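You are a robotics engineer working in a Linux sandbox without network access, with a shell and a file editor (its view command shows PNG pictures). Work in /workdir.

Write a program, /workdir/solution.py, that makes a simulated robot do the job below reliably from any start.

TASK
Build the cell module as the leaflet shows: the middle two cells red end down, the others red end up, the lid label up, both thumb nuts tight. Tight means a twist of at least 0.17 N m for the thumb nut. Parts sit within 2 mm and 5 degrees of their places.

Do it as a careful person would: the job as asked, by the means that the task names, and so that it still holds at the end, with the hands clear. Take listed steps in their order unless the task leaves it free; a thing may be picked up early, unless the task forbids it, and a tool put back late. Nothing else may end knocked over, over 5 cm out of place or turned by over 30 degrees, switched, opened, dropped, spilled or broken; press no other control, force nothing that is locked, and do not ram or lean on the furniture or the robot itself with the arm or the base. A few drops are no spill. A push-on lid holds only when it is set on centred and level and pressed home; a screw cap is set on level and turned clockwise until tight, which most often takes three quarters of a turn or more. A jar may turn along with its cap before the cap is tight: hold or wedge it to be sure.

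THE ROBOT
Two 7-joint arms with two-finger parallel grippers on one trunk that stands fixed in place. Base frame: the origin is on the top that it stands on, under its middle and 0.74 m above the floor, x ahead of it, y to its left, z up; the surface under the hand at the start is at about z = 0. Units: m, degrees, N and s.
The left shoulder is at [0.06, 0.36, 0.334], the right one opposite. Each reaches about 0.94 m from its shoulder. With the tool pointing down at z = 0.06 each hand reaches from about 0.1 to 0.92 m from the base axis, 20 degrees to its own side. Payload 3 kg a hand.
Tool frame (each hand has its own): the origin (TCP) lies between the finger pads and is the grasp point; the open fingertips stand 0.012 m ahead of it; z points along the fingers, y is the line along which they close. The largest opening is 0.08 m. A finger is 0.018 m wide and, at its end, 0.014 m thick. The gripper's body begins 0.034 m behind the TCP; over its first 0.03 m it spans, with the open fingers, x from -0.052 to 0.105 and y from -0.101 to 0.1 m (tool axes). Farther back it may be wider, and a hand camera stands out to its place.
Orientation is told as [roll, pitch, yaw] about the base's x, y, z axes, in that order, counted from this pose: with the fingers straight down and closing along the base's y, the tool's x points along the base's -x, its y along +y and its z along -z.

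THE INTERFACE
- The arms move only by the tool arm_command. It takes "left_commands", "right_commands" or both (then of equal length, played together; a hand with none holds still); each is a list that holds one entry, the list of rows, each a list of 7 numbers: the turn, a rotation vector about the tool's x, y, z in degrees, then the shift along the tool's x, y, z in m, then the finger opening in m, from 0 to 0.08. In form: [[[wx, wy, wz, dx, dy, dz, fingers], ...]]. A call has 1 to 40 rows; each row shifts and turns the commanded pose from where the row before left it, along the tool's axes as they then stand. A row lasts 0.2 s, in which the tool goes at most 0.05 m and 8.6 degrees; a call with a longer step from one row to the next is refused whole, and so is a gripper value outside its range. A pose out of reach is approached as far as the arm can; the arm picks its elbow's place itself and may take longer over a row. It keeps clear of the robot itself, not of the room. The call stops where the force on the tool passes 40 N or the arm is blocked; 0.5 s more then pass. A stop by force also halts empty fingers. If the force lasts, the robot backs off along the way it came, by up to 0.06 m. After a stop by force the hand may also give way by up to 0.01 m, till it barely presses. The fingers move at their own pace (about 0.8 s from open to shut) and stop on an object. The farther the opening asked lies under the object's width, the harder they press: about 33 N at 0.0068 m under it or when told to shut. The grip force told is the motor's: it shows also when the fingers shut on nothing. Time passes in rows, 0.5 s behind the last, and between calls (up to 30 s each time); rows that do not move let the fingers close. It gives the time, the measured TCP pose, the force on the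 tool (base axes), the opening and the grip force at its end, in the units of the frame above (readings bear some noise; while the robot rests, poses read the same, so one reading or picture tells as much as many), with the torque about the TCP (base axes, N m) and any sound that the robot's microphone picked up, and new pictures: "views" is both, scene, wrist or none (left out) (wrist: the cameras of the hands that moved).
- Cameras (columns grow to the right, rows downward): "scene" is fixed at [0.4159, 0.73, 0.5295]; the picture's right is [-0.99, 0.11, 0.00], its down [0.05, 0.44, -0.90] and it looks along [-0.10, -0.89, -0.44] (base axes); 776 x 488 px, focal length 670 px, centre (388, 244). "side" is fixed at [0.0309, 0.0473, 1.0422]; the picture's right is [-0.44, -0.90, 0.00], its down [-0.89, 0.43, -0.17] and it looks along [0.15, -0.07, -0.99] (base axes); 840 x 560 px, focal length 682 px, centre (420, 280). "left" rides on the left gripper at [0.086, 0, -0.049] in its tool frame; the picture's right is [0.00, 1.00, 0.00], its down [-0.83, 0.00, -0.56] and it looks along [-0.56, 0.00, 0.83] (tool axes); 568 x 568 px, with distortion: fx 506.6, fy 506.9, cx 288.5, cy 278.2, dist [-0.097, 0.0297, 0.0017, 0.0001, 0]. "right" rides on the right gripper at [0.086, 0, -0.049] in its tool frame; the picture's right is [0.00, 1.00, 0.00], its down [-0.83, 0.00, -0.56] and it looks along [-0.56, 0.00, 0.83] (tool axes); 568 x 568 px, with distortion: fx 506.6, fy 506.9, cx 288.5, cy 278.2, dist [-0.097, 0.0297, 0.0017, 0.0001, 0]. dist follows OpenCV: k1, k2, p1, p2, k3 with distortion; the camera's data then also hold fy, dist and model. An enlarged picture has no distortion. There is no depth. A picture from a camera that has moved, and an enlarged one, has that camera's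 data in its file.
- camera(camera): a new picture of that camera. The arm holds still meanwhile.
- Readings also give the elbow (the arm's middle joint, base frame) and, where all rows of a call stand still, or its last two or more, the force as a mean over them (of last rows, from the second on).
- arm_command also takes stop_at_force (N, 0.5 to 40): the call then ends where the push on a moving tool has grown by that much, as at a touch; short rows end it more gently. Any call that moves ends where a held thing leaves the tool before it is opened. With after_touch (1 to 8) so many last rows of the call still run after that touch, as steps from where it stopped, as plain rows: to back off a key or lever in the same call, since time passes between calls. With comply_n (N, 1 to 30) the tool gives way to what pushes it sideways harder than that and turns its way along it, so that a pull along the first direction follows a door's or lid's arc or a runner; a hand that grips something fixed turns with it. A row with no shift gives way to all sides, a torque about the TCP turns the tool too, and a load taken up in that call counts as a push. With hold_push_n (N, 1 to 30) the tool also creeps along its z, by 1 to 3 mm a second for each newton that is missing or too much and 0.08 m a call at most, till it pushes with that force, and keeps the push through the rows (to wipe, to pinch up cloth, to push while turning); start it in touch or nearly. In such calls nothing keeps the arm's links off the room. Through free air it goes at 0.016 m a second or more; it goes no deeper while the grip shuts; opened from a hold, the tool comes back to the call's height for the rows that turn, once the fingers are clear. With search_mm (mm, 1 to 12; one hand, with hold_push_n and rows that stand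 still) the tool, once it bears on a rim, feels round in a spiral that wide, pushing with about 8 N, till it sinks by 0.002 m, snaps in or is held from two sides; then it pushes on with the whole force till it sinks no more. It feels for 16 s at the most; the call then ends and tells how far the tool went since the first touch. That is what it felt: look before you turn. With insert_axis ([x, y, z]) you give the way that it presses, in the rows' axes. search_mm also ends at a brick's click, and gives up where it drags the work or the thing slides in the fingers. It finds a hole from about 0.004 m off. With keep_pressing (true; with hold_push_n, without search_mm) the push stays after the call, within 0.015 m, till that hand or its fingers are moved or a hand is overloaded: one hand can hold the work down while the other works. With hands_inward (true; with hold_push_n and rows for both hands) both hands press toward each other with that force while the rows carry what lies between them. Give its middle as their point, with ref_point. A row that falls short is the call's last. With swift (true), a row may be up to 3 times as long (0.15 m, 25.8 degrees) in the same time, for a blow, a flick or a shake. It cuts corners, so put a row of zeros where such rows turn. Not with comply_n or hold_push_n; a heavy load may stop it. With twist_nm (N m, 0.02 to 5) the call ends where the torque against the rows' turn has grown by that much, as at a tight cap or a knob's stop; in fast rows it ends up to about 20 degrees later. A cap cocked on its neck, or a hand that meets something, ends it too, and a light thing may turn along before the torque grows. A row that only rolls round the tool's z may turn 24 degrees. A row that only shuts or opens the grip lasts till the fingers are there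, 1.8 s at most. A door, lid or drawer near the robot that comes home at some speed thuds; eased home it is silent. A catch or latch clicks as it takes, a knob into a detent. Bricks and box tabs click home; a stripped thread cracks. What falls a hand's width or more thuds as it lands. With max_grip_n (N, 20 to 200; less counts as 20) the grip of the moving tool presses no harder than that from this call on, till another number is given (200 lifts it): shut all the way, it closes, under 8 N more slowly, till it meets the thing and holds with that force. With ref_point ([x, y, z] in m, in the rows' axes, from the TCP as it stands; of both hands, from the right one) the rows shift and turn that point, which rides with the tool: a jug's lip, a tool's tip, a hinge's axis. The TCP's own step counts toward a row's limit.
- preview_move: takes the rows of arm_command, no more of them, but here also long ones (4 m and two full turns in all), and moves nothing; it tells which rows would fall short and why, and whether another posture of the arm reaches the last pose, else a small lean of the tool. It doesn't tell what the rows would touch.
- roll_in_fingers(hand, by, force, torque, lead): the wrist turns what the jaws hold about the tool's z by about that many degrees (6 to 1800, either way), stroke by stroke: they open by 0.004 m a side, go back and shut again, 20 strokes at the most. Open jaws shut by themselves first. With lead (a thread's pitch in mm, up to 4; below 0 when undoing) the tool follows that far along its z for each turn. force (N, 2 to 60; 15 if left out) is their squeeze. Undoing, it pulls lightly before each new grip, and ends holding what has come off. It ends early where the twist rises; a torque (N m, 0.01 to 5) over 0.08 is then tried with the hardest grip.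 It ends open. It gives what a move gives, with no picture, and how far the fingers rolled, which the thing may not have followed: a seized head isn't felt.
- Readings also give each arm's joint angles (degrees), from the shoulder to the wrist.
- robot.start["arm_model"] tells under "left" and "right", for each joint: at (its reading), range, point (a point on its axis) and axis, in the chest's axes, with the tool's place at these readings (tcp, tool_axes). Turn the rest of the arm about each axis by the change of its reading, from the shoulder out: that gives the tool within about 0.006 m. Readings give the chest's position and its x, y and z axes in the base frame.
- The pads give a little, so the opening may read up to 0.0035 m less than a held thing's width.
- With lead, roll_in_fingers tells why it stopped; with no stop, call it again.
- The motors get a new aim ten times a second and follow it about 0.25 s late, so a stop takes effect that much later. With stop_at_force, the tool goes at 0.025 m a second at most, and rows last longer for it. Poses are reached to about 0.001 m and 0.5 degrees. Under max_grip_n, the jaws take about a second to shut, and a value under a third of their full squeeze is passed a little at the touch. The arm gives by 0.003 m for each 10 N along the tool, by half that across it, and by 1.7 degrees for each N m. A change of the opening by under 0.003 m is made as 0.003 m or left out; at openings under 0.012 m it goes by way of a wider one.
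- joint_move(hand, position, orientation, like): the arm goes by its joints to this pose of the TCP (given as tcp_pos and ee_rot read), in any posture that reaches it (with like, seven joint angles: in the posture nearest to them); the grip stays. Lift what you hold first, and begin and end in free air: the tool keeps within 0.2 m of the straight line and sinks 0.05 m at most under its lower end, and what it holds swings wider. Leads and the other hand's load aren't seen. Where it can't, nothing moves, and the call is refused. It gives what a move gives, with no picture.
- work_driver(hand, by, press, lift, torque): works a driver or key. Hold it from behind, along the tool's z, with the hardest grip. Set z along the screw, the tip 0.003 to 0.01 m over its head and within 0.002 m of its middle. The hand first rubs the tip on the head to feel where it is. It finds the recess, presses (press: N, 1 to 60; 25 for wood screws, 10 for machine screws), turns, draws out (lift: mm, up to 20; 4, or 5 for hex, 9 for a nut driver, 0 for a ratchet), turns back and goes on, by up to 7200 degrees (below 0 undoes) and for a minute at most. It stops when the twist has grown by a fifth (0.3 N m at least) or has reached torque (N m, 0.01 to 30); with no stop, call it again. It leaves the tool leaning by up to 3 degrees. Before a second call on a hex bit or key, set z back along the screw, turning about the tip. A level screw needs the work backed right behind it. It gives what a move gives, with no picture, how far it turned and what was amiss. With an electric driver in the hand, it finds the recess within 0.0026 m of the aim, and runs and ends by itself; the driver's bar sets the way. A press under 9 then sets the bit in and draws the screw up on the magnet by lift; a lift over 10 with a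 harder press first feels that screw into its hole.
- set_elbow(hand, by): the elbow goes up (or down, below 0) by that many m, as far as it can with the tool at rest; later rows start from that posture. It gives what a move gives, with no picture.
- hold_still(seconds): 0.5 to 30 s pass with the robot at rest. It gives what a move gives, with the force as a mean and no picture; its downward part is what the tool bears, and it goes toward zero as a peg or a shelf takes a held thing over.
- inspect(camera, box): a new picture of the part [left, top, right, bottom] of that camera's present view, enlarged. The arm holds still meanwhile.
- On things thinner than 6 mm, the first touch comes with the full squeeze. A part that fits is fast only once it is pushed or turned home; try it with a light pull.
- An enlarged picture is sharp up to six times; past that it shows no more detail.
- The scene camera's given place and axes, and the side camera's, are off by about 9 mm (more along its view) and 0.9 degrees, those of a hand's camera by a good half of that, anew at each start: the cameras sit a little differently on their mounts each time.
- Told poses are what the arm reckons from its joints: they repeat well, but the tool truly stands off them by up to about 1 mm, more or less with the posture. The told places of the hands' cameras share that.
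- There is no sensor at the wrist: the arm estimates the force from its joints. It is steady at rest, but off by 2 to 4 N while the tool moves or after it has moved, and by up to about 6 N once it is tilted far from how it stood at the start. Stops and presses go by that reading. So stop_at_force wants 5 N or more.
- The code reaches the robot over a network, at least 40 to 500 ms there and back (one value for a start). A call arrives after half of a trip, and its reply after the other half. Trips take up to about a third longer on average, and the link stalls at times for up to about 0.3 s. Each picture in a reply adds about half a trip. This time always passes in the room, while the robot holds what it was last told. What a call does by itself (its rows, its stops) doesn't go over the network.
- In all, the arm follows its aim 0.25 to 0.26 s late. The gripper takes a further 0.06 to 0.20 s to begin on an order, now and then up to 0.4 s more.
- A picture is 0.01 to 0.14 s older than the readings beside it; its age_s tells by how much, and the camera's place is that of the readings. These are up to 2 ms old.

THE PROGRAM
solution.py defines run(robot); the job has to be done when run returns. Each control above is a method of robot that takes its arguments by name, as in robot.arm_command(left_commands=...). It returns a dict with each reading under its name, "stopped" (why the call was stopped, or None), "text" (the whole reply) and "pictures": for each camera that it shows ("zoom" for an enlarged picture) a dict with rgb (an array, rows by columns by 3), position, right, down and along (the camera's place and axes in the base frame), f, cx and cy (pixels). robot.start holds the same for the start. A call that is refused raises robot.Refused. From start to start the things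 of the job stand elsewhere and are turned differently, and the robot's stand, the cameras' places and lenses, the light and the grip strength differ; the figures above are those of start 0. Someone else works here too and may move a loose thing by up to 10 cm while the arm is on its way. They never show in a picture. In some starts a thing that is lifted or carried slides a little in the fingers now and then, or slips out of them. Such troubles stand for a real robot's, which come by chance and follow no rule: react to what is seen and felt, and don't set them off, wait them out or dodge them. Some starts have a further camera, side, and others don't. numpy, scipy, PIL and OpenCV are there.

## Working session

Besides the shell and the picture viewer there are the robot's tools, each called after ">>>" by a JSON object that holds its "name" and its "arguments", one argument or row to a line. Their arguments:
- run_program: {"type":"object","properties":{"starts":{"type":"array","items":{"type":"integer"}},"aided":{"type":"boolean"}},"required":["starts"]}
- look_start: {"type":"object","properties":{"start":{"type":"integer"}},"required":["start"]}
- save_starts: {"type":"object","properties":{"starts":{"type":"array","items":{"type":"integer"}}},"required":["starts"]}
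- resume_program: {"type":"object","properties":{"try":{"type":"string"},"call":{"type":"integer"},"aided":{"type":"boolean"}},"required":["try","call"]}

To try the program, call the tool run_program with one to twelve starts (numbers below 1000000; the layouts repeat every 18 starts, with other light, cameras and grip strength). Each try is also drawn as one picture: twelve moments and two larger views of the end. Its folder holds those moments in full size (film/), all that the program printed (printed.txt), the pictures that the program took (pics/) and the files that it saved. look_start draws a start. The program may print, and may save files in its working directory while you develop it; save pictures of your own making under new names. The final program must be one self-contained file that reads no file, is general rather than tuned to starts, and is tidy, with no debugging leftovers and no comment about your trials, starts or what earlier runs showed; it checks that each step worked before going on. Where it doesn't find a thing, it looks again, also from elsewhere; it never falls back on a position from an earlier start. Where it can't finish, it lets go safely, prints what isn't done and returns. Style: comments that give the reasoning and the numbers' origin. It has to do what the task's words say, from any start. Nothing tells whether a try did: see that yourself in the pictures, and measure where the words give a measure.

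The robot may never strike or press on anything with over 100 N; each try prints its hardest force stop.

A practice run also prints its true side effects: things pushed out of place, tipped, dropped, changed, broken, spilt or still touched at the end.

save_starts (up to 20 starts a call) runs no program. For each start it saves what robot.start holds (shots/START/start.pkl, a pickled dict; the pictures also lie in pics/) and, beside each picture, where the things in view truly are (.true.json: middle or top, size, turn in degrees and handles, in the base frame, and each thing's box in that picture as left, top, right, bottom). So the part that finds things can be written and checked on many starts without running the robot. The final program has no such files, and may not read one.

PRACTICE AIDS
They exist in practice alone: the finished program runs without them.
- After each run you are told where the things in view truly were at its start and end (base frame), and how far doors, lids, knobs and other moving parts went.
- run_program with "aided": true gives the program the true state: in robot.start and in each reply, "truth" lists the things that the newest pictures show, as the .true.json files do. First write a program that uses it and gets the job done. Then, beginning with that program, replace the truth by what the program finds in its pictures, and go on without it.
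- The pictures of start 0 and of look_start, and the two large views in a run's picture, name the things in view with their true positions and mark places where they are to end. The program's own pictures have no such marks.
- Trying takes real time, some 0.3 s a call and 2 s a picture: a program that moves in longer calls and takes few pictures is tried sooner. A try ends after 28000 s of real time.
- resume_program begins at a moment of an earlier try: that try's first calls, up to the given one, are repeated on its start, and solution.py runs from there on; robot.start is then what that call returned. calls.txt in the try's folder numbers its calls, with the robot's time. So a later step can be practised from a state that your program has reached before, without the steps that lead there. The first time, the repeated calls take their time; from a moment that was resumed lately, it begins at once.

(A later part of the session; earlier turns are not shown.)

View /workdir/runs/045_start318464/film.png

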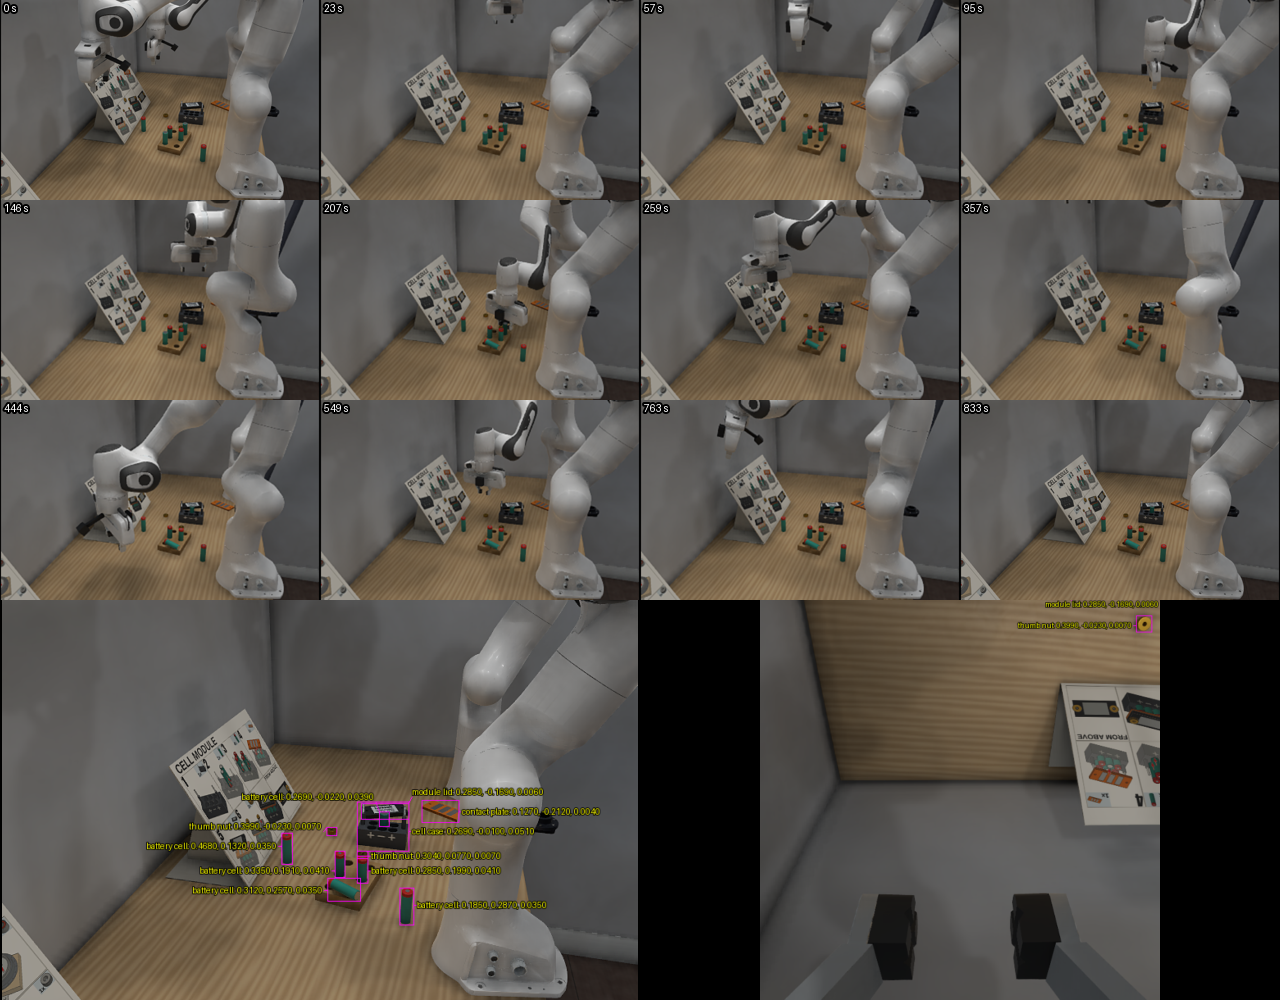

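```bash
cd /workdir && sed -n 286,420p src/p7_job.py; cat dev/pm.py; ls dev
```

```text
        self.move(hand, tools[0])
        # Short rows at the end make a touch of the table a gentle one.
        if rig.glide(hand, *(raised(tools[-1], mm * MM) for mm in (3, 2, 1, 0)), stop_at_force=TOUCH):
            if rig.tool(hand)[2, 3] > tools[-1][2, 3] + 0.003:
                self.choose.barred.append(stand)
                raise Setback(f"the fingers met something on the way to the {thing.kind.name}")
            self.move(hand, raised(rig.aim[hand], 0.001))

    def take(self, thing, stand):
        """Closes the fingers on a thing where it lies."""
        load = thing.seen_from(stand.work)
        self.reach_for(thing, stand)
        self.load, self.origin = load, thing.frame
        self.scene.things.remove(thing)
        self.rig.grip(stand.hand, 0)
        self.check_hold()
        if thing.kind.name != "case" and not spins_freely(thing):
            self.check_taken()

    def check_taken(self):
        """The fingers square a long thing up, but it may have been moved along them since the last look."""
        view, others = self.snap(self.busy), self.scene.beside(None)
        planned = self.load.at(view.tool @ self.load.frame)
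        along = unit(view.tool[:3, 0] * (1, 1, 0))
        ends = (view.tool[:3, 3] - apply(planned.frame, planned.kind.corners)) @ along
        best = worthiest(fitted(view, planned.at(pose(shift * along) @ planned.frame), others, RESTING, (8, 5, 3))
                         for shift in np.arange(ends.min(), ends.max(), 0.002))
        unmoved = fitted(view, planned, others, RESTING / 10, (8, 5, 3))
        if np.linalg.norm(best.thing.place - planned.place) > 0.003 and best.worth > 1.5 * unmoved.worth + 0.1:
            self.load = best.thing.seen_from(view.tool)
            self.leave()
            raise Setback(f"the {planned.kind.name} is not where it was")

    def pick(self, thing, stand):
        self.take(thing, stand)
        self.rise(stand.hand)
        self.check_hold()

    def drag(self, thing, stand, way):
        """Slides a thing over the table. It stops short, with no harm, if it runs into something."""
        self.take(thing, stand)
        try:
            self.rig.glide(stand.hand, *way @ inv(self.load.frame), stop_at_force=2 * TOUCH)
        finally:
            self.leave()

    def push(self, thing, stand, shift):
        rig, hand = self.rig, stand.hand
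        self.reach_for(thing, stand)
        start, back = rig.aim[hand], pose(-0.008 * unit(shift[:3, 3]))
        rig.glide(hand, shift @ start, stop_at_force=2 * TOUCH)
        self.move(hand, back @ rig.aim[hand])
        thing.frame, thing.error = rig.aim[hand] @ inv(start) @ thing.frame, 0.008
        self.rise(hand)
        self.look(hand)

    def check_room(self, stand, tools, at_tool, things):
        if self.choose.planner(stand.hand, stand.park).hand_gap(tools, at_tool, things).min() < -0.002:
            raise Setback("a closer look shows too little room for the hand")

    def let_go(self, kind):
        self.load = None
        self.rig.grip(self.busy, open_for(kind, True))
        self.rise(self.busy)

    def leave(self):
        """Lets go of a load that rests on something, and looks how it stands."""
        thing = at_rest(self.load.kind, self.rig.tool(self.busy) @ self.load.frame, 0.004)
        self.scene.things.append(self.scene.settled(thing))
        self.last_seen[thing.kind.name] = thing.place * (1, 1, 0)
        self.let_go(thing.kind)
        self.look(self.busy)

    def fetch(self, seat):
        """Takes a part for a seat. If no hold on it can seat it, it is first moved to where one can."""
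        case, choose, hands = self.case(), self.choose, self.hands

        def agrees(thing):
            """1 for a thing that is the right way up, 0 for one on its side, -1 for one upside down."""
            return round(thing.frame[2, 2] * seat.frame[2, 2])

        parts = sorted(self.find(seat.kind.name, lambda thing: (thing.kind is NUT or agrees(thing) >= 0)
                                 and np.linalg.norm(thing.place - case.place) < 0.8), key=agrees, reverse=True)
        for part in parts:
            if stand := choose.direct(hands, part, seat, case):
                return self.pick(part, stand)
        # The best move makes the part ready for its seat; failing that, one may at least free it a little.
        gains = (lambda part, case: choose.direct(hands, part, seat, case),
                 lambda part, case: choose.can_hold(hands, part, seat),
                 lambda part, case: choose.can_hold(hands, part))
        for gain, part in itertools.product(gains, parts):
            if gain(part, case):
                continue
            slides = not is_upright_cell(part)
            if plan := slides and choose.dragging(hands, part, lambda moved: gain(moved, case)):
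                return self.drag(part, *plan)
            if stand := choose.picking(hands, part, seat, lambda hand, load: self.resting(hand, load, seat, part)):
                return self.pick(part, stand)
            if plan := slides and choose.pushing(hands, part, lambda moved: gain(moved, case)):
                return self.push(part, *plan)
            if self.shift_case(lambda moved: gain(part, moved) and self.suits(moved)):
                return None
        return self.unbar(f"no hand can take a part for {seat.name}")

    def resting(self, hand, load, seat, gone=None):
        """A stand to put a load on the table so that it can be taken again in a hold that seats it.

        For a fallen nut, any stand that tips it on is better than none.
        """
        choose, kind, case = self.choose, load.kind, self.case()
        if kind is CELL and seat.frame[2, 2] < 0:
            return None      # a cell can't stand on its button
        fallen, tipping = kind is NUT and load.frame[2, 2] > -0.5, None
        solids, near = self.scene.beside(gone)[1:], gone.frame if gone else self.origin
        spots = choose.free_spots(Thing(kind, pose((*near[:2, 3], -kind.corners[0, 2]))), solids)
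        for spot in itertools.islice(spots, 24):
            stands = choose.righting(hand, load, spot, solids) if fallen else [choose.placing(hand, load, spot, solids)]
            for stand in filter(None, stands):
                part, tipping = at_rest(kind, stand.work @ load.frame, 0), tipping or stand
                with self.scene.without(gone):
                    if (choose.direct(self.hands, part, seat, case) if part.frame[2, 2] > 0.5
                            else choose.can_hold(self.hands, part, seat)):
                        return stand
        return tipping if fallen else None

    def put_back(self):
        """Returns the load to where it was taken from, or else to any free spot."""
        load, things = self.load, self.scene.things
        around = [thing for thing in things if thing.kind is not BLOCK]
        stand = self.choose.placing(self.busy, load, self.origin, around)
        height = RESTS[load.kind.name][0][1] if abs(self.origin[2, 2]) > 0.9 else self.origin[2, 3]
        spots = self.choose.free_spots(load.at(raised(self.origin, height - self.origin[2, 3])), things)
        for frame in itertools.islice(spots, 24):
            stand = stand or self.choose.placing(self.busy, load, frame, things)
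        if not stand:
import sys,glob,cv2,numpy as np
# pm.py RUN lo hi [cols] [scale]: a montage of a run's own pictures
run,lo,hi=sys.argv[1],int(sys.argv[2]),int(sys.argv[3]); cols=int(sys.argv[4]) if len(sys.argv)>4 else 4; s=float(sys.argv[5]) if len(sys.argv)>5 else .6
ims=[]
for f in sorted(glob.glob(f'/workdir/runs/{run}/pics/*.png')):
    n=int(f.split('/')[-1].split('_')[0])
    if lo<=n<=hi and ('left' in f or 'right' in f):
        im=cv2.imread(f); im=(255*(im/255.)**.7).astype(np.uint8); im=cv2.resize(im,(int(568*s),)*2,interpolation=cv2.INTER_AREA)
        cv2.putText(im,f.split('/')[-1][:-4],(4,14),0,.5,(0,255,255),1); ims.append(im)
while len(ims)%cols: ims.append(ims[0]*0)
cv2.imwrite('/workdir/v/m.png',np.vstack([np.hstack(ims[i:i+cols]) for i in range(0,len(ims),cols)]))
base.py
base2.py
build.sh
camvar.py
col.npy
e1.py
e30.py
e31.py
e32.py
e33.py
ed.py
fit0.py
fix.pkl
kin0.py
lg.sh
lib.py
m1.py
m2.py
m3.py
m4.py
m5.py
m6.py
m7.py
m8.py
meas.pkl
meas.py
mk_nuts.py
mock.py
nuts.pkl
odd.sh
pm.py
rect.py
show.py
t55.py
t55b.py
t55c.py
t63.py
t69.py
t69b.py
t_a.py
t_base.py
t_cal.py
t_case.py
t_case2.py
t_case3.py
t_col.py
t_dbg.py
t_det.py
t_flip.py
t_gap.py
t_hub.py
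t_hub2.py
t_hub3.py
t_ik.py
t_l4.py
t_l5.py
t_lab.py
t_load.py
t_load2.py
t_load3.py
t_nut.py
t_plot.py
t_reach.py
t_room.py
t_self.py
t_self2.py
t_self3.py
t_self4.py
t_sits.py
t_slab.py
t_taken.py
t_tight.py
t_yaw.py
t_zoom.py
v1.py
v2.py
verify.py
verify2.py
x_b2.py
x_base.py
x_common.py
x_e1.py
x_e2.py
x_e3.py
x_e4.py
x_e5.py
x_fin.py
x_h1.py
x_log.py
x_meas.py
x_probe.py
x_res.py
x_self.py
x_survey.py
x_top.py
x_tw0.py
x_tw1.py
x_tw2.py
```

View /workdir/runs/045_start610397/film.png

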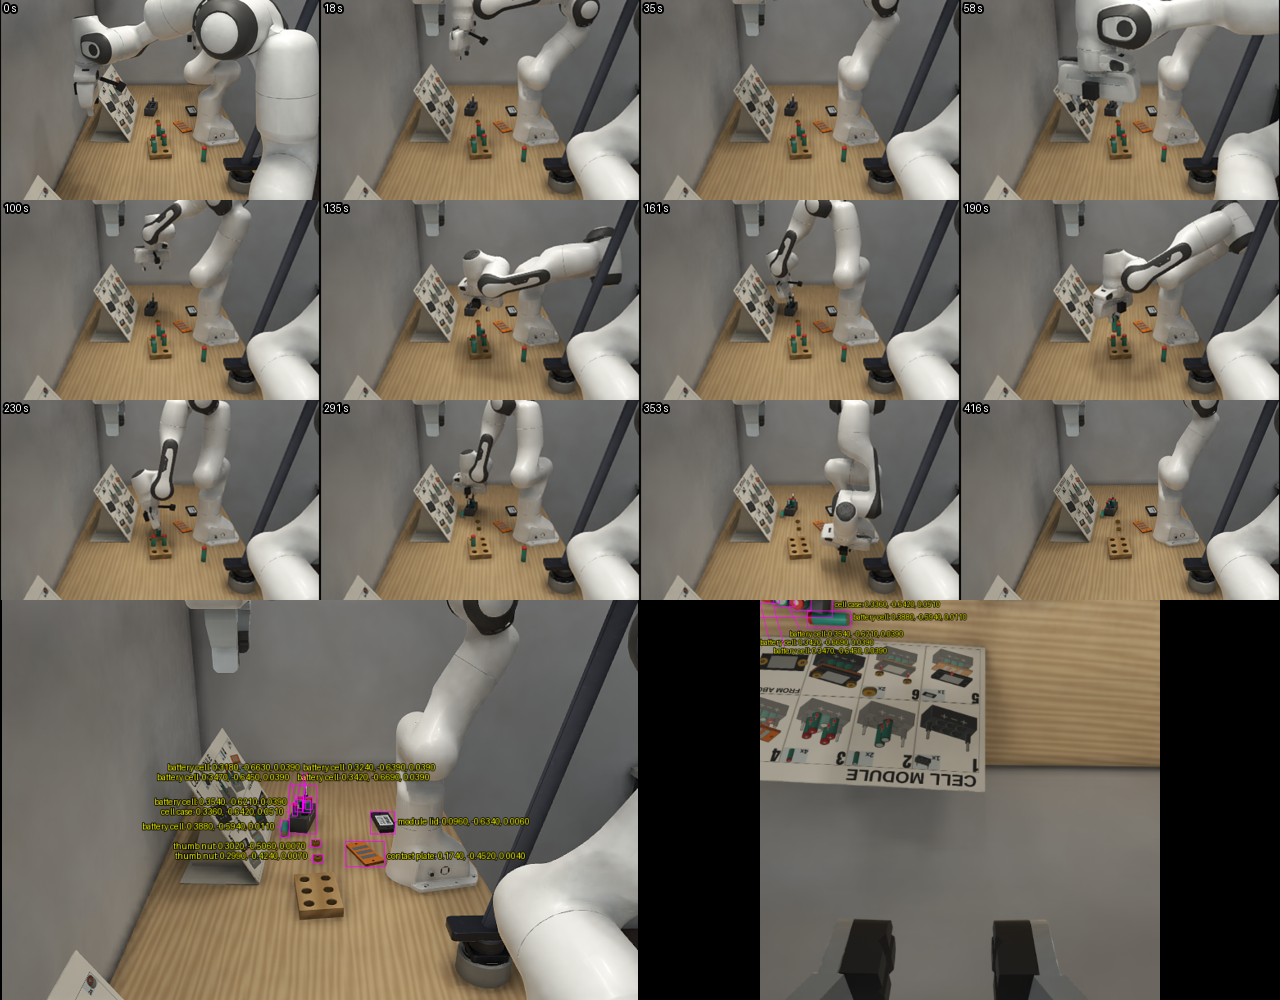

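```bash
cd /workdir && wc -l src/*.py && cat src/p5*.py
```

```text
    91 src/p0_head.py
   310 src/p1_arm.py
   224 src/p2_parts.py
   255 src/p3_vision.py
   238 src/p4_scene.py
   120 src/p5_rig.py
   357 src/p6_plan.py
   725 src/p7_job.py
  2320 total


# ---------------------------------------------------------------- driving the robot

class Setback(Exception):
    """A step did not work out; the caller looks again and decides anew."""


class NoWay(Setback):
    """The robot refused a move, and stayed where it was."""


class Cramped(Setback):
    """The arm's own control keeps farther off the robot's body than was planned for."""


LIGHT_GRIP, FULL_GRIP = 20, 200      # N: the least and the most that the grip can be limited to


class Rig:
    """The robot's controls in terms of poses. Each hand's commanded pose is tracked in aim."""

    def __init__(self, robot):
        self.robot, self.now = robot, robot.start
        self.arms = {hand: Arm(hand, robot.start) for hand in HANDS}
        self.aim = {hand: self.tool(hand) for hand in HANDS}
        self.opening = dict.fromkeys(HANDS, 0.08)

    def tool(self, hand):
        axes = Rotation.from_euler("xyz", self.now[hand + "_ee_rot"], degrees=True).as_matrix()
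        return pose(self.now[hand + "_tcp_pos"], axes @ FINGERS_DOWN)

    def joints(self, hand):
        return self.arms[hand].joints(self.now[hand + "_joint angles"])

    def width(self, hand):
        return self.now[hand + "_opening"]

    def is_at(self, hand, q):
        return np.abs(self.joints(hand) - q).max() < 1.5 * DEG

    def is_near(self, hand, postures):
        """A nearly stretched arm settles a few degrees from the posture asked for, at the same pose."""
        return (np.abs(self.joints(hand) - postures).max(-1) < 6 * DEG).any()

    def rest(self):
        self.now = self.robot.hold_still(seconds=0.5)

    def picture(self, hand):
        self.rest()
        return self.robot.camera(camera=hand)["pictures"][hand]

    def rows(self, hand, poses):
        """One row, of 0.2 s, for each pose; and where they end."""
        at, rows = self.aim[hand], []
        for goal in poses:
            # Rows are taken to 0.1 mm, so each one also makes up for the rounding of the one before.
            step = inv(at) @ goal
            twist, shift = Rotation.from_matrix(step[:3, :3]).as_rotvec(degrees=True).round(1), step[:3, 3].round(4)
            at = at @ nudge(np.r_[shift, twist * DEG])
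            rows.append(np.r_[twist, shift, self.opening[hand]].tolist())
        return rows, at

    def reaches(self, hand, poses):
        """Whether the arm's own control would let the tool through some poses."""
        return "fall short" not in self.robot.preview_move(**{hand + "_commands": [self.rows(hand, poses)[0]]})["text"]

    def play(self, hand, poses, **options):
        """Takes the tool through some poses. Returns why it didn't get there, if it didn't."""
        rows, at = self.rows(hand, poses)
        for first in range(0, len(rows), 40):
            try:
                self.now = self.robot.arm_command(**{hand + "_commands": [rows[first:first + 40]]}, **options)
            except self.robot.Refused as refusal:
                self.aim[hand] = self.tool(hand)
                raise NoWay(f"a move was refused: {refusal}") from None
            if self.now["stopped"]:
                break
        fault = self.now["stopped"] or (None if alike(self.tool(hand), at, 0.012, 4 * DEG) else "it fell short")
        self.aim[hand] = self.tool(hand) if fault or "commanded pose is now" in self.now["text"] else at
        return fault

    def glide(self, hand, *goals, speed=0.12, **options):
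        legs = [between(a, b, 0.2 * speed, 8 * DEG)[1:] for a, b in zip([self.aim[hand], *goals], goals)]
        return self.play(hand, np.concatenate(legs), **options)

    def roll(self, hand, angle, feed=0.0):
        """Turns the tool about its z and feeds it along that; such rows may turn by 24 degrees."""
        shares = np.linspace(0, 1, int(abs(angle) / (23 * DEG)) + 2)[1:]
        if fault := self.play(hand, self.aim[hand] @ pose(np.outer(shares, UP * feed), turn(2, shares * angle))):
            raise Cramped(f"a turn was stopped: {fault}")

    def grip(self, hand, opening, force=FULL_GRIP):
        self.opening[hand] = opening
        self.play(hand, [self.aim[hand]], max_grip_n=force)

    def swing(self, hand, path):
        """Moves by the joints through the postures of a path."""
        arm = self.arms[hand]
        for a, b in zip(path, path[1:]):
            # joint_move leaves the straight joint line if the tool strays or sags, so cut such moves up.
            for parts in range(1, 9):
                tcp = arm.frames(np.linspace(a, b, 8 * parts + 1))[-1][:, :3, 3]
                pieces = [tcp[8 * k:8 * k + 9] for k in range(parts)]
                if all(np.linalg.norm(p - np.linspace(p[0], p[-1], 9), axis=1).max() < 0.15
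                       and p[:, 2].min() > min(p[0, 2], p[-1, 2]) - 0.035 for p in pieces):
                    break
            for q in np.linspace(a, b, parts + 1)[1:]:
                goal = arm.frames(q)[-1]
                angles = Rotation.from_matrix(goal[:3, :3] @ FINGERS_DOWN).as_euler("xyz", degrees=True)
                try:
                    reply = self.robot.joint_move(hand=hand, position=goal[:3, 3].tolist(),
                                                  orientation=angles.tolist(), like=arm.reading(q).tolist())
                except self.robot.Refused as refusal:
                    raise NoWay(f"a move was refused: {refusal}") from None
                self.now, self.aim[hand] = reply, goal
                if reply["stopped"]:
                    self.rest()
                    self.aim[hand] = self.tool(hand)
                    raise Setback(f"a move was stopped: {reply['stopped']}")
```

```bash
cd /workdir && cat src/p4_scene.py
```

```text
# ---------------------------------------------------------------- what lies where

LYING = turn(1, np.pi / 2)
# How each kind can rest on a surface: its axes, its origin's height, and the headings to try.
# Whether a nut is upside down shows only close up, in the fingers.
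RESTS = {"cell": [(np.eye(3), 0.035, [0]), (FLIP, 0.035, [0]), (LYING, 0.0105, range(0, 360, 15))],
         "nut": [(np.eye(3), 0, [0]), (FLIP, 0.013, []), (LYING, 0.012, range(0, 360, 30))],
         "plate": [(np.eye(3), 0, range(0, 180, 15))],
         "lid": [(np.eye(3), 0, range(0, 180, 15))],
         "case": [(np.eye(3), 0, range(-90, 90, 15))]}
HOLE_FLOOR = 0.006       # cells in the block stand this much higher


def spun(thing, angle):
    return thing.at(pose(thing.place, turn(2, angle) @ thing.frame[:3, :3]))


def at_rest(kind, frame, error):
    """How a thing that is let go at a pose comes to lie on the table."""
    axes, height, _ = min(RESTS[kind.name], key=lambda rest: abs(rest[0][2, 2] - frame[2, 2]))
    yaw = np.arctan2(*frame[1::-1, 2]) if axes is LYING else heading(frame)
    return Thing(kind, pose((*frame[:2, 3], height), turn(2, yaw) @ axes), error)


def case_with(seats):
    return reduce(lambda kind, seat: kind.carrying(seat.kind, seat.now), seats, CASE)


def make_robot(arms):
    """The robot's fixed parts, which hide some of the table: the trunk's foot and the arms' columns."""
    kind = Kind("robot", GREY)
    kind.barrel(0, 0, 47, 0, 60, GREY)
    kind.body(-10, 0, 175, 65, 55, 97, GREY)
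    for arm in arms.values():
        x, y, _ = arm.foot / MM
        kind.barrel(x, y, 75, 0, 330, GREY)
        kind.body(x - 75, y, 160, 190, 0, 90, GREY)
    return Thing(kind, np.eye(4))


class UnseenRoom:
    """What is allowed for before the first look round: a leaflet anywhere ahead, and walls as near as
    they can be, which is just beyond the arms as they stand or the room that they need to turn in."""

    def __init__(self, rig):
        spheres = [arm.spheres(rig.joints(hand), finger_spheres(0.08)) for hand, arm in rig.arms.items()]
        far = max(0.62, *((centres[:, 0] + radii).max() for centres, radii, _ in spheres))
        wide = max(0.51, *((np.abs(centres[:, 1]) + radii).max() for centres, radii, _ in spheres))
        right = max(0.51, (spheres[1][1] - spheres[1][0][:, 1]).max())
        self.solids = [box((0.3, -3, -1), (3, 3, 0.29)), box((far, -3, -1), (3, 3, 3)),
                       box((-3, -3, -1), (3, -right, 3)), box((-3, wide, -1), (3, 3, 3))]


class Room:
    """The table's open part, and what stands round it: leaflets and walls. Mapped in cells of 1 cm."""
    CORNER, CELLS, STEP = np.array([-0.3, -1.4, 0.0]), (130, 260, 50), 0.01

    def __init__(self, views, things=()):
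        x, y, z = (low + self.STEP * np.arange(count) for low, count in zip(self.CORNER, self.CELLS))
        points = np.stack(np.meshgrid(x, y, [0], indexing="ij"), -1)[:, :, 0]
        bare = np.zeros(points.shape[:2], np.uint8)
        for view in views:
            pixels = view.project(points)
            shown = view.shows(pixels) & ((points - view.eye) @ view.camera[:3, 2] > 0)
            u, v = pixels[shown].astype(int).T
            bare[shown] |= cv2.erode((view.colours == WOOD).astype(np.uint8), np.ones((5, 5)))[v, u]
        for thing in things:      # what hides the table next to a leaflet is not to be taken for part of it
            bare[thing.distance(points.reshape(-1, 3)).reshape(bare.shape) < 0.015] = 1
        bare = cv2.morphologyEx(bare, cv2.MORPH_OPEN, np.ones((3, 3)))
        # No part hides a square of 15 cm, so what does is a leaflet, a wall or the table's end.
        hidden = cv2.morphologyEx(1 - bare, cv2.MORPH_OPEN, np.ones((15, 15)))
        self.open = cv2.dilate(hidden, np.ones((5, 5))) * (1 - bare) == 0
        # The leaflets are 0.265 high and lean away from the robot by 30 degrees; take 0.28 and 27.
        ahead = ~self.open & (x > 0.25)[:, None]
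        height = np.minimum(0.28, (np.cumsum(ahead, 0) - 0.5) * self.STEP / np.tan(27 * DEG)) * ahead
        height = cv2.dilate(height, np.ones((1, 5)))      # one that stands askew also leans sideways
        self.field = distance_transform_edt(z >= height[..., None]) * self.STEP - 0.008

        def table_end(places, shown):
            """Where most rows of the map that reach farthest leave the table."""
            ends = np.where(shown, places, -np.inf).max(1)
            return np.median(ends[ends > ends.max() - 0.08])

        # A wall is taken to stand wherever the table ends, or is lost from sight, ahead and at the sides.
        self.solids = [self, box((table_end(x, bare.T), -3, -1), (3, 3, 3), 0.012),
                       box((-3, -3, -1), (3, -table_end(-y, bare), 3), 0.012),
                       box((-3, table_end(y, bare), -1), (3, 3, 3), 0.012)]
        self.points = points[cv2.erode(self.open.astype(np.uint8), np.ones((9, 9))) > 0]

    def is_open(self, point):
        i, j = np.round((point[:2] - self.CORNER[:2]) / self.STEP).astype(int)
        return 0 <= i < self.CELLS[0] and 0 <= j < self.CELLS[1] and self.open[i, j]

    def distance(self, points):
        return map_coordinates(self.field, ((points - self.CORNER) / self.STEP).T, order=1, mode="nearest")


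class Scene:
    """The loose things, kept up to date from each new picture."""

    def __init__(self, arms, room):
        self.robot, self.room, self.things = make_robot(arms), room, []
        self.kinds = [CASE, LID, PLATE, CELL, NUT]      # those that are looked for
        self.bearing = 0.0       # the case's last heading: its ends look alike, but are filled in turn

    def build_up(self, *states):
        """From now on the case carries the parts of a list of seats; in doubt, of one of two, the likelier first."""
        self.kinds = [*map(case_with, states), LID, PLATE, CELL, NUT]
        for case in self.all("case"):
            case.kind = self.kinds[0]

    def all(self, name):
        return sorted((thing for thing in self.things if thing.kind.name == name), key=lambda thing: -thing.trust)

    def beside(self, thing, held=None):
        return [other for other in (self.robot, held, *self.things) if other is not None and other is not thing]

    @contextlib.contextmanager
    def without(self, thing, *instead):
        things = self.things
        self.things = [other for other in things if other is not thing] + list(instead)
        yield
        self.things = things

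    def settled(self, thing):
        """A thing at the height that it rests at: on the table, or in the block if it is a cell that stands there."""
        thing = at_rest(thing.kind, thing.frame, thing.error)
        for block in self.all("block") if is_upright_cell(thing) else []:
            if (np.abs(thing.seen_from(block.frame).place[:2]) < (0.07, 0.043)).all():
                thing.frame = raised(thing.frame, HOLE_FLOOR)
        return thing

    def home_in(self, view, thing, others, reach):
        """Closes in on a thing from a guess: by its colours first, by its edges last."""
        turns = not spins_freely(thing)
        best = view.match(thing, others, reach)
        for angle in (8 * DEG, 4 * DEG, 2 * DEG):
            reach = max(reach / 3, 0.002)
            guess = self.settled(best.thing)
            best = max((view.match(spun(guess, a), others, reach) for a in ((0, -angle, angle) if turns else (0,))),
                       key=lambda match: match.score)
        if best.score < 0.3:
            return best
        # Colours can lead astray beside something of the same colour, so the guess keeps its chance.
        return worthiest(fitted(view, guess, others) for guess in (best.thing, self.settled(thing)))

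    def update(self, view, held=None, colours=(GREY, ORANGE, GREEN, BRASS)):
        """Follows the known things that should show in this view, then looks for new ones."""
        for case in self.all("case")[:1]:
            self.bearing = heading(case.frame)
        for thing in sorted(self.things, key=lambda thing: np.linalg.norm(thing.place - view.eye)):
            others = self.beside(thing, held)
            if thing.kind is BLOCK or view.match(thing, others).seen < 0.6:
                continue
            found = self.home_in(view, thing, others, min(0.02, 0.004 + 2 * thing.error))
            if found.seen > 0.5 and believable(found):
                self.adopt(thing, found, view)
            elif view.match(thing, others).seen > 0.8:
                self.things.remove(thing)
        for colour in colours:
            self.discover(view, [kind for kind in self.kinds if kind.colour == colour], held)
        self.follow_block(view, held)

    def adopt(self, thing, found, view):
        # A place is good to about 1.5 % of the distance that it was seen from; of a part, to less.
        error = 0.015 * np.linalg.norm(thing.place - view.eye) / found.seen ** 2
        if error < 1.3 * thing.error or np.linalg.norm(found.thing.place - thing.place) > error + thing.error:
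            thing.frame, thing.error = found.thing.frame, error
        thing.trust += found.score * found.support

    def discover(self, view, kinds, held):
        """Tries the kinds on each patch of their colour that no known thing accounts for."""
        left = cv2.medianBlur((view.colours == kinds[0].colour).astype(np.uint8), 3)[::2, ::2].copy()

        def strike(things):
            v, u = np.nonzero(left)
            if len(u):
                rays = view.rays(2 * np.c_[u, v])
                left[v, u] = np.isinf(view.depth(rays, things, 0.003)) & (rays[:, 2] < -0.2)

        strike([thing for thing in self.beside(None, held) if thing.kind is not BLOCK])
        width = cv2.distanceTransform(np.pad(left, 1), cv2.DIST_L2, 5)[1:-1, 1:-1]
        v, u = np.nonzero((width > 1.5) & (width == cv2.dilate(width, np.ones((9, 9)))))
        for k in np.argsort(-width[v, u]):
            pixel = 2 * np.array([u[k], v[k]])
            spot = view.ground(pixel, 0.02)[0]
            half_width = 2 * width[v[k], u[k]] / view.scale(spot)
            if (not left[v[k], u[k]] or not 0.004 < half_width < 0.055 or view.scale(spot) < 650
                    or not self.room.is_open(spot)):
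                continue
            cv2.circle(left, (int(u[k]), int(v[k])), int(2 * width[v[k], u[k]]), 0, -1)
            others, trials = self.beside(None, held), []
            for kind in kinds:
                for axes, height, headings in RESTS[kind.name]:
                    middle = height + kind.corners[:, 2].mean() * 0.5
                    place = (*view.ground(pixel, middle)[0, :2], height)
                    yaws = np.array(headings) * DEG + self.bearing * (kind.name == "case")
                    guesses = [Thing(kind, pose(place, turn(2, yaw) @ axes)) for yaw in yaws]
                    rough = max((view.match(guess, others, 0.7 * kind.radius) for guess in guesses),
                                key=lambda match: match.score, default=None)
                    if rough and rough.score > 0.35 and rough.on_table > 0.2:
                        trials.append(self.home_in(view, rough.thing, others, 0.01))
            best = max(trials, key=lambda match: match.score * match.support, default=None)
            if (best and best.score > 0.62 and best.support > 0.3 and best.on_table > 0.4
                    and best.seen > (0.5 if best.score * best.support > 0.5 else 0.7)):
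                self.adopt(best.thing, best, view)
                self.things.append(best.thing)
                strike([best.thing])

    def follow_block(self, view, held):
        """The block has the table's colour, so it is told by the cells in its holes and by its edges."""
        cells = [thing for thing in self.things if is_upright_cell(thing)]
        block = next(iter(self.all("block")), None)
        others, guesses = self.beside(block, held), [block] if block else []
        if len(cells) > 1:
            holes, places = np.c_[np.array(HOLES) * MM, np.zeros(6)], np.array([(*c.place[:2], 0) for c in cells])
            frames = np.array([pose(places[a], turn(2, np.arctan2(*(places[b] - places[a])[1::-1])))
                               @ inv(pose(p, turn(2, np.arctan2(*(q - p)[1::-1]))))
                               for a, b in itertools.combinations(range(len(cells)), 2)
                               for p, q in itertools.permutations(holes, 2)])
            misses = cdist(apply(frames, holes).reshape(-1, 3), places).reshape(len(frames), 6, -1).min(1)
            filled = np.maximum(0, 1 - (misses / 0.012) ** 2).sum(1)
            for k in np.argsort(-filled)[:12]:
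                if filled[k] > max(1.5, filled.max() - 0.5):
                    guesses.append(Thing(BLOCK, frames[k]))
        fits = [refine([view], guess, others, RESTING, reaches=(8, 5, 3, 2)) for guess in guesses
                if view.shows(view.project(guess.place), 20)]
        found, support = max(fits, key=lambda fit: fit[1], default=(None, 0))
        if support > 0.35:
            if not block:
                self.things.append(block := found)
            self.adopt(block, Match(found, 1, 1, 1, support), view)


def believable(match):
    return match.score > 0.5 and match.support > 0.2
```

```bash
cd /workdir && cat src/p6_plan.py
```

```text
# ---------------------------------------------------------------- choosing grasps and postures

@dataclass(eq=False)
class Seat:
    """Where a part belongs in the case's frame, and heights above that: those to bring it down to,
    the best first, and the one under which it has surely found its way and may be let go."""
    name: str
    kind: Kind
    frame: np.ndarray
    drops: tuple
    clear_at: float
    turned: float = 0.0      # of a nut: how far it has been screwed on
    hard_strokes: int = 0    # of a nut: the strokes at the full grip since it came down

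    @property
    def now(self):
        """Where the part should be by now."""
        return raised(self.frame, THREAD * max(0, 1 - self.turned / DOWN) * (self.kind is NUT))


PITCH, THREAD = 0.001, 0.006      # a nut takes the thread 6 mm above the lid and sinks 1 mm a turn
DOWN = 2 * np.pi * THREAD / PITCH


def leaflet_seats():
    """The seats in the leaflet's order.

    A cell is let go 18 mm deep in its pocket, 40 mm deep itself, since the fingers must stay above its
    neighbours. One that jams because it is held askew slides home by itself from 6 mm deep on.
    """
    cells = [Seat(f"cell {k + 1}", CELL, pose(np.array([x, y, 38.5]) * MM, FLIP if x == 0 else np.eye(3)),
                  (0.022, 0.03), 0.0335) for k, (x, y) in enumerate(POCKETS)]
    slabs = [Seat(f"the {kind.name}", kind, pose(UP * z), (0.0,), 0.003)
             for kind, z in ((PLATE, 0.0735), (LID, 0.0815))]
    nuts = [Seat(f"nut {k + 1}", NUT, pose((x * MM, 0, 0.0935)), (THREAD,), THREAD + 0.0017)
            for k, x in enumerate(POST_X)]
    return cells + slabs + nuts


@dataclass
class Stand:
    """A way to work at one spot: tool poses from aloft down to the work, and both arms' postures."""
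    hand: str
    tools: np.ndarray
    q: np.ndarray
    park: np.ndarray
    opening: float
    cost: float
    sweep: float = 0.0       # how far the tool can then turn clockwise

    @property
    def work(self):
        return self.tools[-1]


OTHER = dict(zip(HANDS, HANDS[::-1]))
# An idle arm folds up over its foot. If the other one has to reach round it, it turns away or stands up.
PARKS = np.array([[a, -30, 0, -100, 0, 70, 45] for a in (0, 25, -25)]
                 + [[a, -20, 0, -35, 0, 90, 45] for a in (0, 45, -45, 90, -90)]) * DEG
# A lean of the tool costs accuracy, so it is used only where the upright tool doesn't fit.
LEANS = np.array([0, 10, -10, 20, -20, 30, 40, 50]) * DEG
# A nut that has fallen over is taken at one lean and put down at the other, as far as the table lets the
# hand lean. It then settles a quarter turn on: from its head onto its rim, from its rim onto its hub.
RIGHTING = np.array([-22, 53]) * DEG
SWEEPS = np.array([270, 180, 120, 75, 48]) * DEG      # strokes for a nut, the longest that fits first


def open_for(kind, narrow=False):
    """The opening that leaves a thing ample room, or just enough: to let go, and in tight spots."""
    return kind.width + (0.007 if narrow else 0.016)


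def spins(kind):
    return SPINS if kind.is_round else np.array([0, np.pi])


def low_over(spot, floor, yaw, lean):
    """A tool pose whose fingertips' lower corner stays 2 mm above a floor, twice the arm's own error."""
    return tool_pose((*spot[:2], floor + 0.002 + 0.012 * np.cos(lean) + 0.009 * abs(np.sin(lean))), yaw, lean)


def grasps(thing, seat):
    """Groups of tool poses that take a thing, best first. The poses of a group all give the same hold.

    With no seat, it is only to be slid about. The case is taken by a post, or else by the slab on them.
    """
    kind, place, lengthwise = thing.kind, thing.place, np.arctan2(*thing.frame[1::-1, 2])
    floor = apply(thing.frame, kind.corners)[:, 2].min() + 0.0735 * (kind.name == "case")
    floor += 0.0005 * (kind is not PLATE)      # only the thin plate needs every bit of the pads

    def along(by, yaws, lean):
        return [low_over(place - by * turn(2, yaw)[:, 0], floor, yaw, lean) for yaw in yaws]

    if is_upright_cell(thing):
        # Taken 7 mm under its top end, it can go deep into a pocket between other cells.
        for back, lean in itertools.product((0, 0.007), np.r_[LEANS, 60 * DEG, 70 * DEG]):
            yield [tool_pose(place + UP * 0.028, yaw, lean) @ pose(-UP * back) for yaw in SPINS]
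    elif kind is CELL:
        if seat:
            # A lying cell is taken near the end that is to be on top, with the camera on that side.
            for lean in np.array([-20, -10, 0]) * DEG:
                yield along(0.024, [lengthwise + np.pi * (seat.frame[2, 2] > 0)], lean)
        else:
            for lean, by in itertools.product(np.r_[LEANS, -30 * DEG, 60 * DEG], (0, 0.03, -0.03)):
                yield along(by, [lengthwise, lengthwise + np.pi], lean)
    elif kind is NUT:
        # One that lies on its rim is taken by the wheel, with the camera on the hub's side.
        on_rim = abs(thing.frame[2, 2]) < 0.5
        for lean in RIGHTING[:1] if seat and thing.frame[2, 2] < 0.5 else LEANS:
            yield along(0.008, [lengthwise + np.pi], lean) if on_rim else along(0, SPINS, lean)
    elif kind.width == CASE.width:
        for lean, x, askew in itertools.product(LEANS, POST_X, SPINS[::2]):
            yield [thing.frame @ tool_pose((x * MM, 0, 0.075), askew, lean)]
    else:
        choices = itertools.product(np.array([0, 15, -15, 30, -30, 42, -42, 48, -48]) * MM, LEANS)
        for by, lean in sorted(choices, key=lambda c: abs(c[0] - 0.002) / 0.015 + abs(c[1]) / (10 * DEG)):
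            yield along(by, heading(thing.frame) + spins(kind), lean)


def over_nut(case, seat, yaw):
    """The fingertips stay 5.5 mm above the lid, and have 7.5 mm of the nut's wheel when that is down."""
    return tool_pose((case.frame @ seat.frame)[:3, 3] + UP * 0.0175, yaw)


NO_LOAD = Thing(NUT, pose((0, 0, -0.02)))      # stands in for a load where there is none: it adds no size


def descent(tool, load=NO_LOAD):
    """Tool poses straight down to this one, from where hand and load clear all clutter by 1 cm."""
    shape = np.vstack([HAND_SPHERES, finger_spheres(0.08)])
    low = (apply(tool, shape[:, :3])[:, 2] - shape[:, 3]).min()
    rise = CLUTTER + 0.01 - min(low, apply(tool @ load.frame, load.kind.corners)[:, 2].min())
    return np.array([raised(tool, by) for by in np.linspace(max(rise, 0.02), 0, int(max(rise, 0) / 0.03) + 2)])


def turning(sweep):
    """What follows a tool pose in a stroke of the wrist."""
    return lambda tool: tool @ pose(axes=turn(2, np.linspace(0, sweep, int(sweep / (15 * DEG)) + 1)[1:]))


def load_spheres(load):
    """Spheres that wrap a thing, in the frame that it is given in."""
    low, high = load.kind.corners[0], load.kind.corners[-1]
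    counts = np.ceil((high - low) / 0.025).astype(int)
    cells = [np.linspace(a, b, 2 * n + 1)[1::2] for a, b, n in zip(low, high, counts)]
    centres = apply(load.frame, np.array(list(itertools.product(*cells))))
    return np.c_[centres, np.full(len(centres), 0.013)]


class Chooser:
    """Decides which hand does a step, and how. A load is a thing given in the tool's frame."""

    def __init__(self, rig, scene):
        self.rig, self.scene = rig, scene
        self.barred = []         # stands that didn't work out
        self.caution = 0.0       # kept free round the robot's own body, over and above the usual

    def planner(self, hand, other_q):
        arms = self.rig.arms
        return Planner(arms[hand], arms[OTHER[hand]], other_q, self.scene.room.solids, self.caution)

    def parks(self, hand, spot):
        """Postures for the other arm while a hand works at a spot; the one that it is in comes first."""
        other = OTHER[hand]
        crowded = np.linalg.norm((spot - self.rig.arms[other].foot)[:2]) < 0.35
        parked = [k for k, park in enumerate(PARKS) if self.rig.is_near(other, park)]
        for k in dict.fromkeys([*parked, *range(len(PARKS) if crowded else 1)]):
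            if not k or self.planner(other, PARKS[0]).gap(PARKS[k, None], finger_spheres(0.08), [])[0] > 0.01:
                yield PARKS[k]

    def stand(self, hand, chains, opening, solids, then=None, hasty=False):
        """The best of some descents that the arm can make, or None. With hasty, any that will do.

        then gives the tool poses that must be able to follow a descent's last one.
        """
        fingers, solids = finger_spheres(opening), [table(), *solids]
        barred = [stand.work for stand in self.barred if stand.hand == hand]
        chains = [chain for chain in chains if not any(alike(chain[-1], work, 0.01, 20 * DEG) for work in barred)]
        for park in self.parks(hand, chains[0][-1, :3, 3]) if chains else []:
            planner, found = self.planner(hand, park), []
            for chain in chains:
                tools = np.concatenate([chain, then(chain[-1])]) if then else chain
                if planner.hand_gap(tools, fingers, solids).min() < 0:
                    continue
                posture = planner.posture(tools, fingers, solids, self.rig.joints(hand))
                if posture:
                    room = planner.hand_gap(tools, fingers, solids[1:]).min()
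                    cost = posture[0] + 2 * max(0, 1 - room / 0.012) + 0.5 * (park != PARKS[0]).any()
                    found.append(Stand(hand, chain, posture[1], park, opening, cost))
                    if hasty:
                        break
            if found:
                return min(found, key=lambda stand: stand.cost)
        return None

    def placing(self, hand, load, frame, solids, sweep=0.0, hasty=False):
        """How a hand can bring its load down to a pose, turned in any way that comes to the same."""
        tools = [pose(frame[:3, 3], turn(2, angle) @ frame[:3, :3]) @ inv(load.frame) for angle in spins(load.kind)]
        stand = self.stand(hand, [descent(tool, load) for tool in tools], open_for(load.kind, True), solids,
                           turning(sweep), hasty)
        return stand and replace(stand, sweep=sweep)

    def righting(self, hand, load, frame, solids):
        """Yields stands to put a fallen nut down near a pose, tipped past the 66 degrees that it falls back from."""
        for yaw in SPINS[::2]:
            tool = tool_pose((*frame[:2, 3], 0.0175), yaw, RIGHTING[1])
            if (tool @ load.frame)[2, 2] > -np.cos(70 * DEG):
                yield self.stand(hand, [descent(tool, load)], open_for(NUT, True), solids)

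    def seating(self, hand, load, seat, case, solids, sweeps=SWEEPS, hasty=False):
        """How a hand can bring its load to a seat. A nut needs an upright tool with room to turn."""
        if load.kind is NUT and load.frame[2, 2] > -np.cos(5 * DEG):
            return None
        sweeps = (0,) if load.kind is not NUT else sweeps[-1:] if hasty else sweeps
        for drop, sweep in itertools.product(seat.drops, sweeps):
            stand = self.placing(hand, load, raised(case.frame @ seat.frame, drop), solids, sweep, hasty=hasty)
            if stand:
                return stand
        return None

    def winding(self, hands, case, seat):
        """How a hand can turn a started nut, in strokes as long as there is room for."""
        chains, solids = [descent(over_nut(case, seat, yaw)) for yaw in SPINS], self.scene.beside(case)[1:]
        for sweep in SWEEPS:
            stands = [self.stand(hand, chains, open_for(NUT, True), solids, turning(sweep)) for hand in hands]
            if any(stands):
                return replace(min(filter(None, stands), key=lambda stand: stand.cost), sweep=sweep)
        return None

    def holds(self, hands, thing, seat):
        """Yields, hold by hold and best first, the stands from which the hands can take a thing so."""
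        solids = self.scene.beside(thing)[1:] + [replace(thing, error=0)] * (thing.kind.name == "case")
        for tools in grasps(thing, seat):
            chains = [descent(tool, thing.seen_from(tool)) for tool in tools]
            yield filter(None, (self.stand(hand, chains, open_for(thing.kind), solids)
                                or self.stand(hand, chains, open_for(thing.kind, True), solids) for hand in hands))

    def can_hold(self, hands, thing, seat=None):
        return any(itertools.chain.from_iterable(self.holds(hands, thing, seat)))

    def picking(self, hands, thing, seat, onward, groups=None):
        """How to lift a thing so that onward(hand, load) finds a way on."""
        for stands in itertools.islice(self.holds(hands, thing, seat), groups):
            found = []
            for stand in stands:
                load = thing.seen_from(stand.work)
                # A slab that is held by an end swings down between the pads.
                after = np.abs(load.place[0]) < 0.036 and onward(stand.hand, load)
                if after:
                    found.append(replace(stand, cost=stand.cost + after.cost))
            if found:
                return min(found, key=lambda stand: stand.cost)
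        return None

    def direct(self, hands, thing, seat, case):
        """A pick from which a thing can go straight on to its seat."""
        solids = self.scene.beside(thing)[1:]
        return self.picking(hands, thing, seat,
                            lambda hand, load: self.seating(hand, load, seat, case, solids, hasty=True),
                            groups=None if thing.kind is CELL else 1 if thing.kind is NUT else 14)

    def would_serve(self, thing, frame, serves):
        """Puts a test to the scene as it would be with a thing at another pose."""
        moved = Thing(thing.kind, frame, 0)
        with self.scene.without(thing, moved):
            return serves(moved)

    def dragging(self, hands, thing, serves):
        """How to move a thing to a pose that serves: a stand, and the thing's way.

        It slides over the table. Only a cell or a nut, which is light, may be lifted over what is in the way.
        """
        solids = self.scene.beside(thing)[1:]
        stands = list(itertools.islice(itertools.chain.from_iterable(self.holds(hands, thing, None)), 8))
        spots = ((frame, self.slides(thing, frame, solids))
                 for frame in itertools.islice(self.free_spots(thing, solids), 200 if stands else 0))
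        for frame, slides in itertools.islice((spot for spot in spots if spot[1] or thing.kind.is_round), 30):
            stops = [thing.frame, *([] if slides else [raised(thing.frame, CLUTTER), raised(frame, CLUTTER)]), frame]
            way = np.concatenate([between(a, b)[1:] for a, b in zip(stops, stops[1:])])
            for first in stands:
                load = thing.seen_from(first.work)
                onward = np.concatenate([way @ inv(load.frame), descent(frame @ inv(load.frame), load)[::-1]])
                if stand := self.stand(first.hand, [first.tools], first.opening, solids, lambda _: onward):
                    break
            if stand and self.would_serve(thing, frame, serves):
                return stand, way
        return None

    def pushing(self, hands, thing, serves):
        """How to push a thing to a pose that serves: a stand behind it, and the tool's shift from there.

        Pushed square on and through its middle by the flat of the shut fingers, it keeps its heading.
        """
        solids = self.scene.beside(thing)[1:]
        for distance, side in itertools.product(np.arange(0.04, 0.2, 0.03), SPINS[::6]):
            ahead = unit(turn(2, side) @ thing.frame[:3, 1] * (1, 1, 0))
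            frame = pose(distance * ahead) @ thing.frame
            if not self.slides(thing, frame, solids):
                continue
            # The fingers, 9 to 14 mm thick that way, come down 20 mm behind it and push a little too far.
            back = ((apply(thing.frame, thing.kind.corners) - thing.place) @ ahead).min() - 0.02
            shift, yaws = pose((distance + 0.02) * ahead), np.arctan2(*ahead[1::-1]) + SPINS[::6]
            stands = (self.stand(hand, [descent(low_over(thing.place + back * ahead, 0, yaw, lean)) for yaw in yaws], 0,
                                 solids, lambda tool: np.r_[between(tool, shift @ tool), descent(shift @ tool)[::-1]])
                      for lean in LEANS for hand in hands)
            if (stand := next(filter(None, stands), None)) and self.would_serve(thing, frame, serves):
                return stand, shift
        return None

    def room_round(self, thing, frames, solids):
        """The room that a thing would have at each of some poses."""
        shape = load_spheres(thing.at(np.eye(4)))
        return least_gap([*solids, self.scene.robot, *self.scene.room.solids], apply(frames, shape[:, :3]), shape[:, 3])

    def slides(self, thing, frame, solids):
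        """Whether a thing's straight way over the table to a pose is free."""
        room = self.room_round(thing, between(thing.frame, frame), solids)
        return room.min() >= min(0.004, room[0]) and room[-1] > 0.01 and frame[0, 3] > 0.03

    def free_spots(self, thing, solids):
        """Poses on the bare table, near that of a thing, with room round them; the roomiest first."""
        points = self.scene.room.points[::3] + UP * thing.place[2]
        points = points[(np.linalg.norm(points - thing.place, axis=1) < 0.4) & (points[:, 0] > 0.1)]
        yaws = np.repeat([0] if spins_freely(thing) else np.arange(-150, 181, 30) * DEG, len(points))
        frames = pose(np.resize(points, (len(yaws), 3)), turn(2, yaws) @ thing.frame[:3, :3])
        # The arms have the most freedom well clear of their own columns and of the trunk.
        columns = [arm.foot for arm in self.rig.arms.values()] + [np.zeros(3)]
        cramped = np.maximum(0, 0.26 - cdist(frames[:, :3, 3], columns).min(1))
        room, chosen = self.room_round(thing, frames, solids), []
        cost = (0.15 * np.linalg.norm(frames[:, :3, 3] - thing.place, axis=1) + 0.01 * np.abs(yaws)
                - np.minimum(room, 0.04) + 0.3 * cramped)
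        for k in np.argsort(cost):
            if room[k] > 0.01 and not any(alike(frames[k], frame, 0.035, 40 * DEG) for frame in chosen):
                chosen.append(frames[k])
                yield frames[k]

    def workable(self, hands, case, seats):
        """Whether some hand can serve each seat in its best hold, and turn a nut by half a turn at a time."""
        solids = [thing for thing in self.scene.things if thing.kind.name not in ("case", "cell")]
        for seat in seats:
            part = Thing(seat.kind, seat.frame)
            load = part.seen_from(next(grasps(part, seat))[0])
            if not any(self.seating(hand, load, seat, case, [case, *solids], [np.pi], True) for hand in hands):
                return False
        return True

    def viewpoint(self, hands, point, distance, yaws, leans=(0, 20 * DEG), upward=0.0):
        """A stand whose camera has a point at some distance, upward (an angle) of the picture's middle."""
        seen = apply(MOUNT, distance * np.array([[0, -np.sin(upward), np.cos(upward)]]))[0]
        for lean in leans:
            tools = [tool_pose(point, yaw, lean) @ pose(-seen) for yaw in yaws]
            found = [self.stand(hand, [tool[None] for tool in tools], 0.08, []) for hand in hands]
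            if any(found):
                return min(filter(None, found), key=lambda stand: stand.cost)
        return None
```

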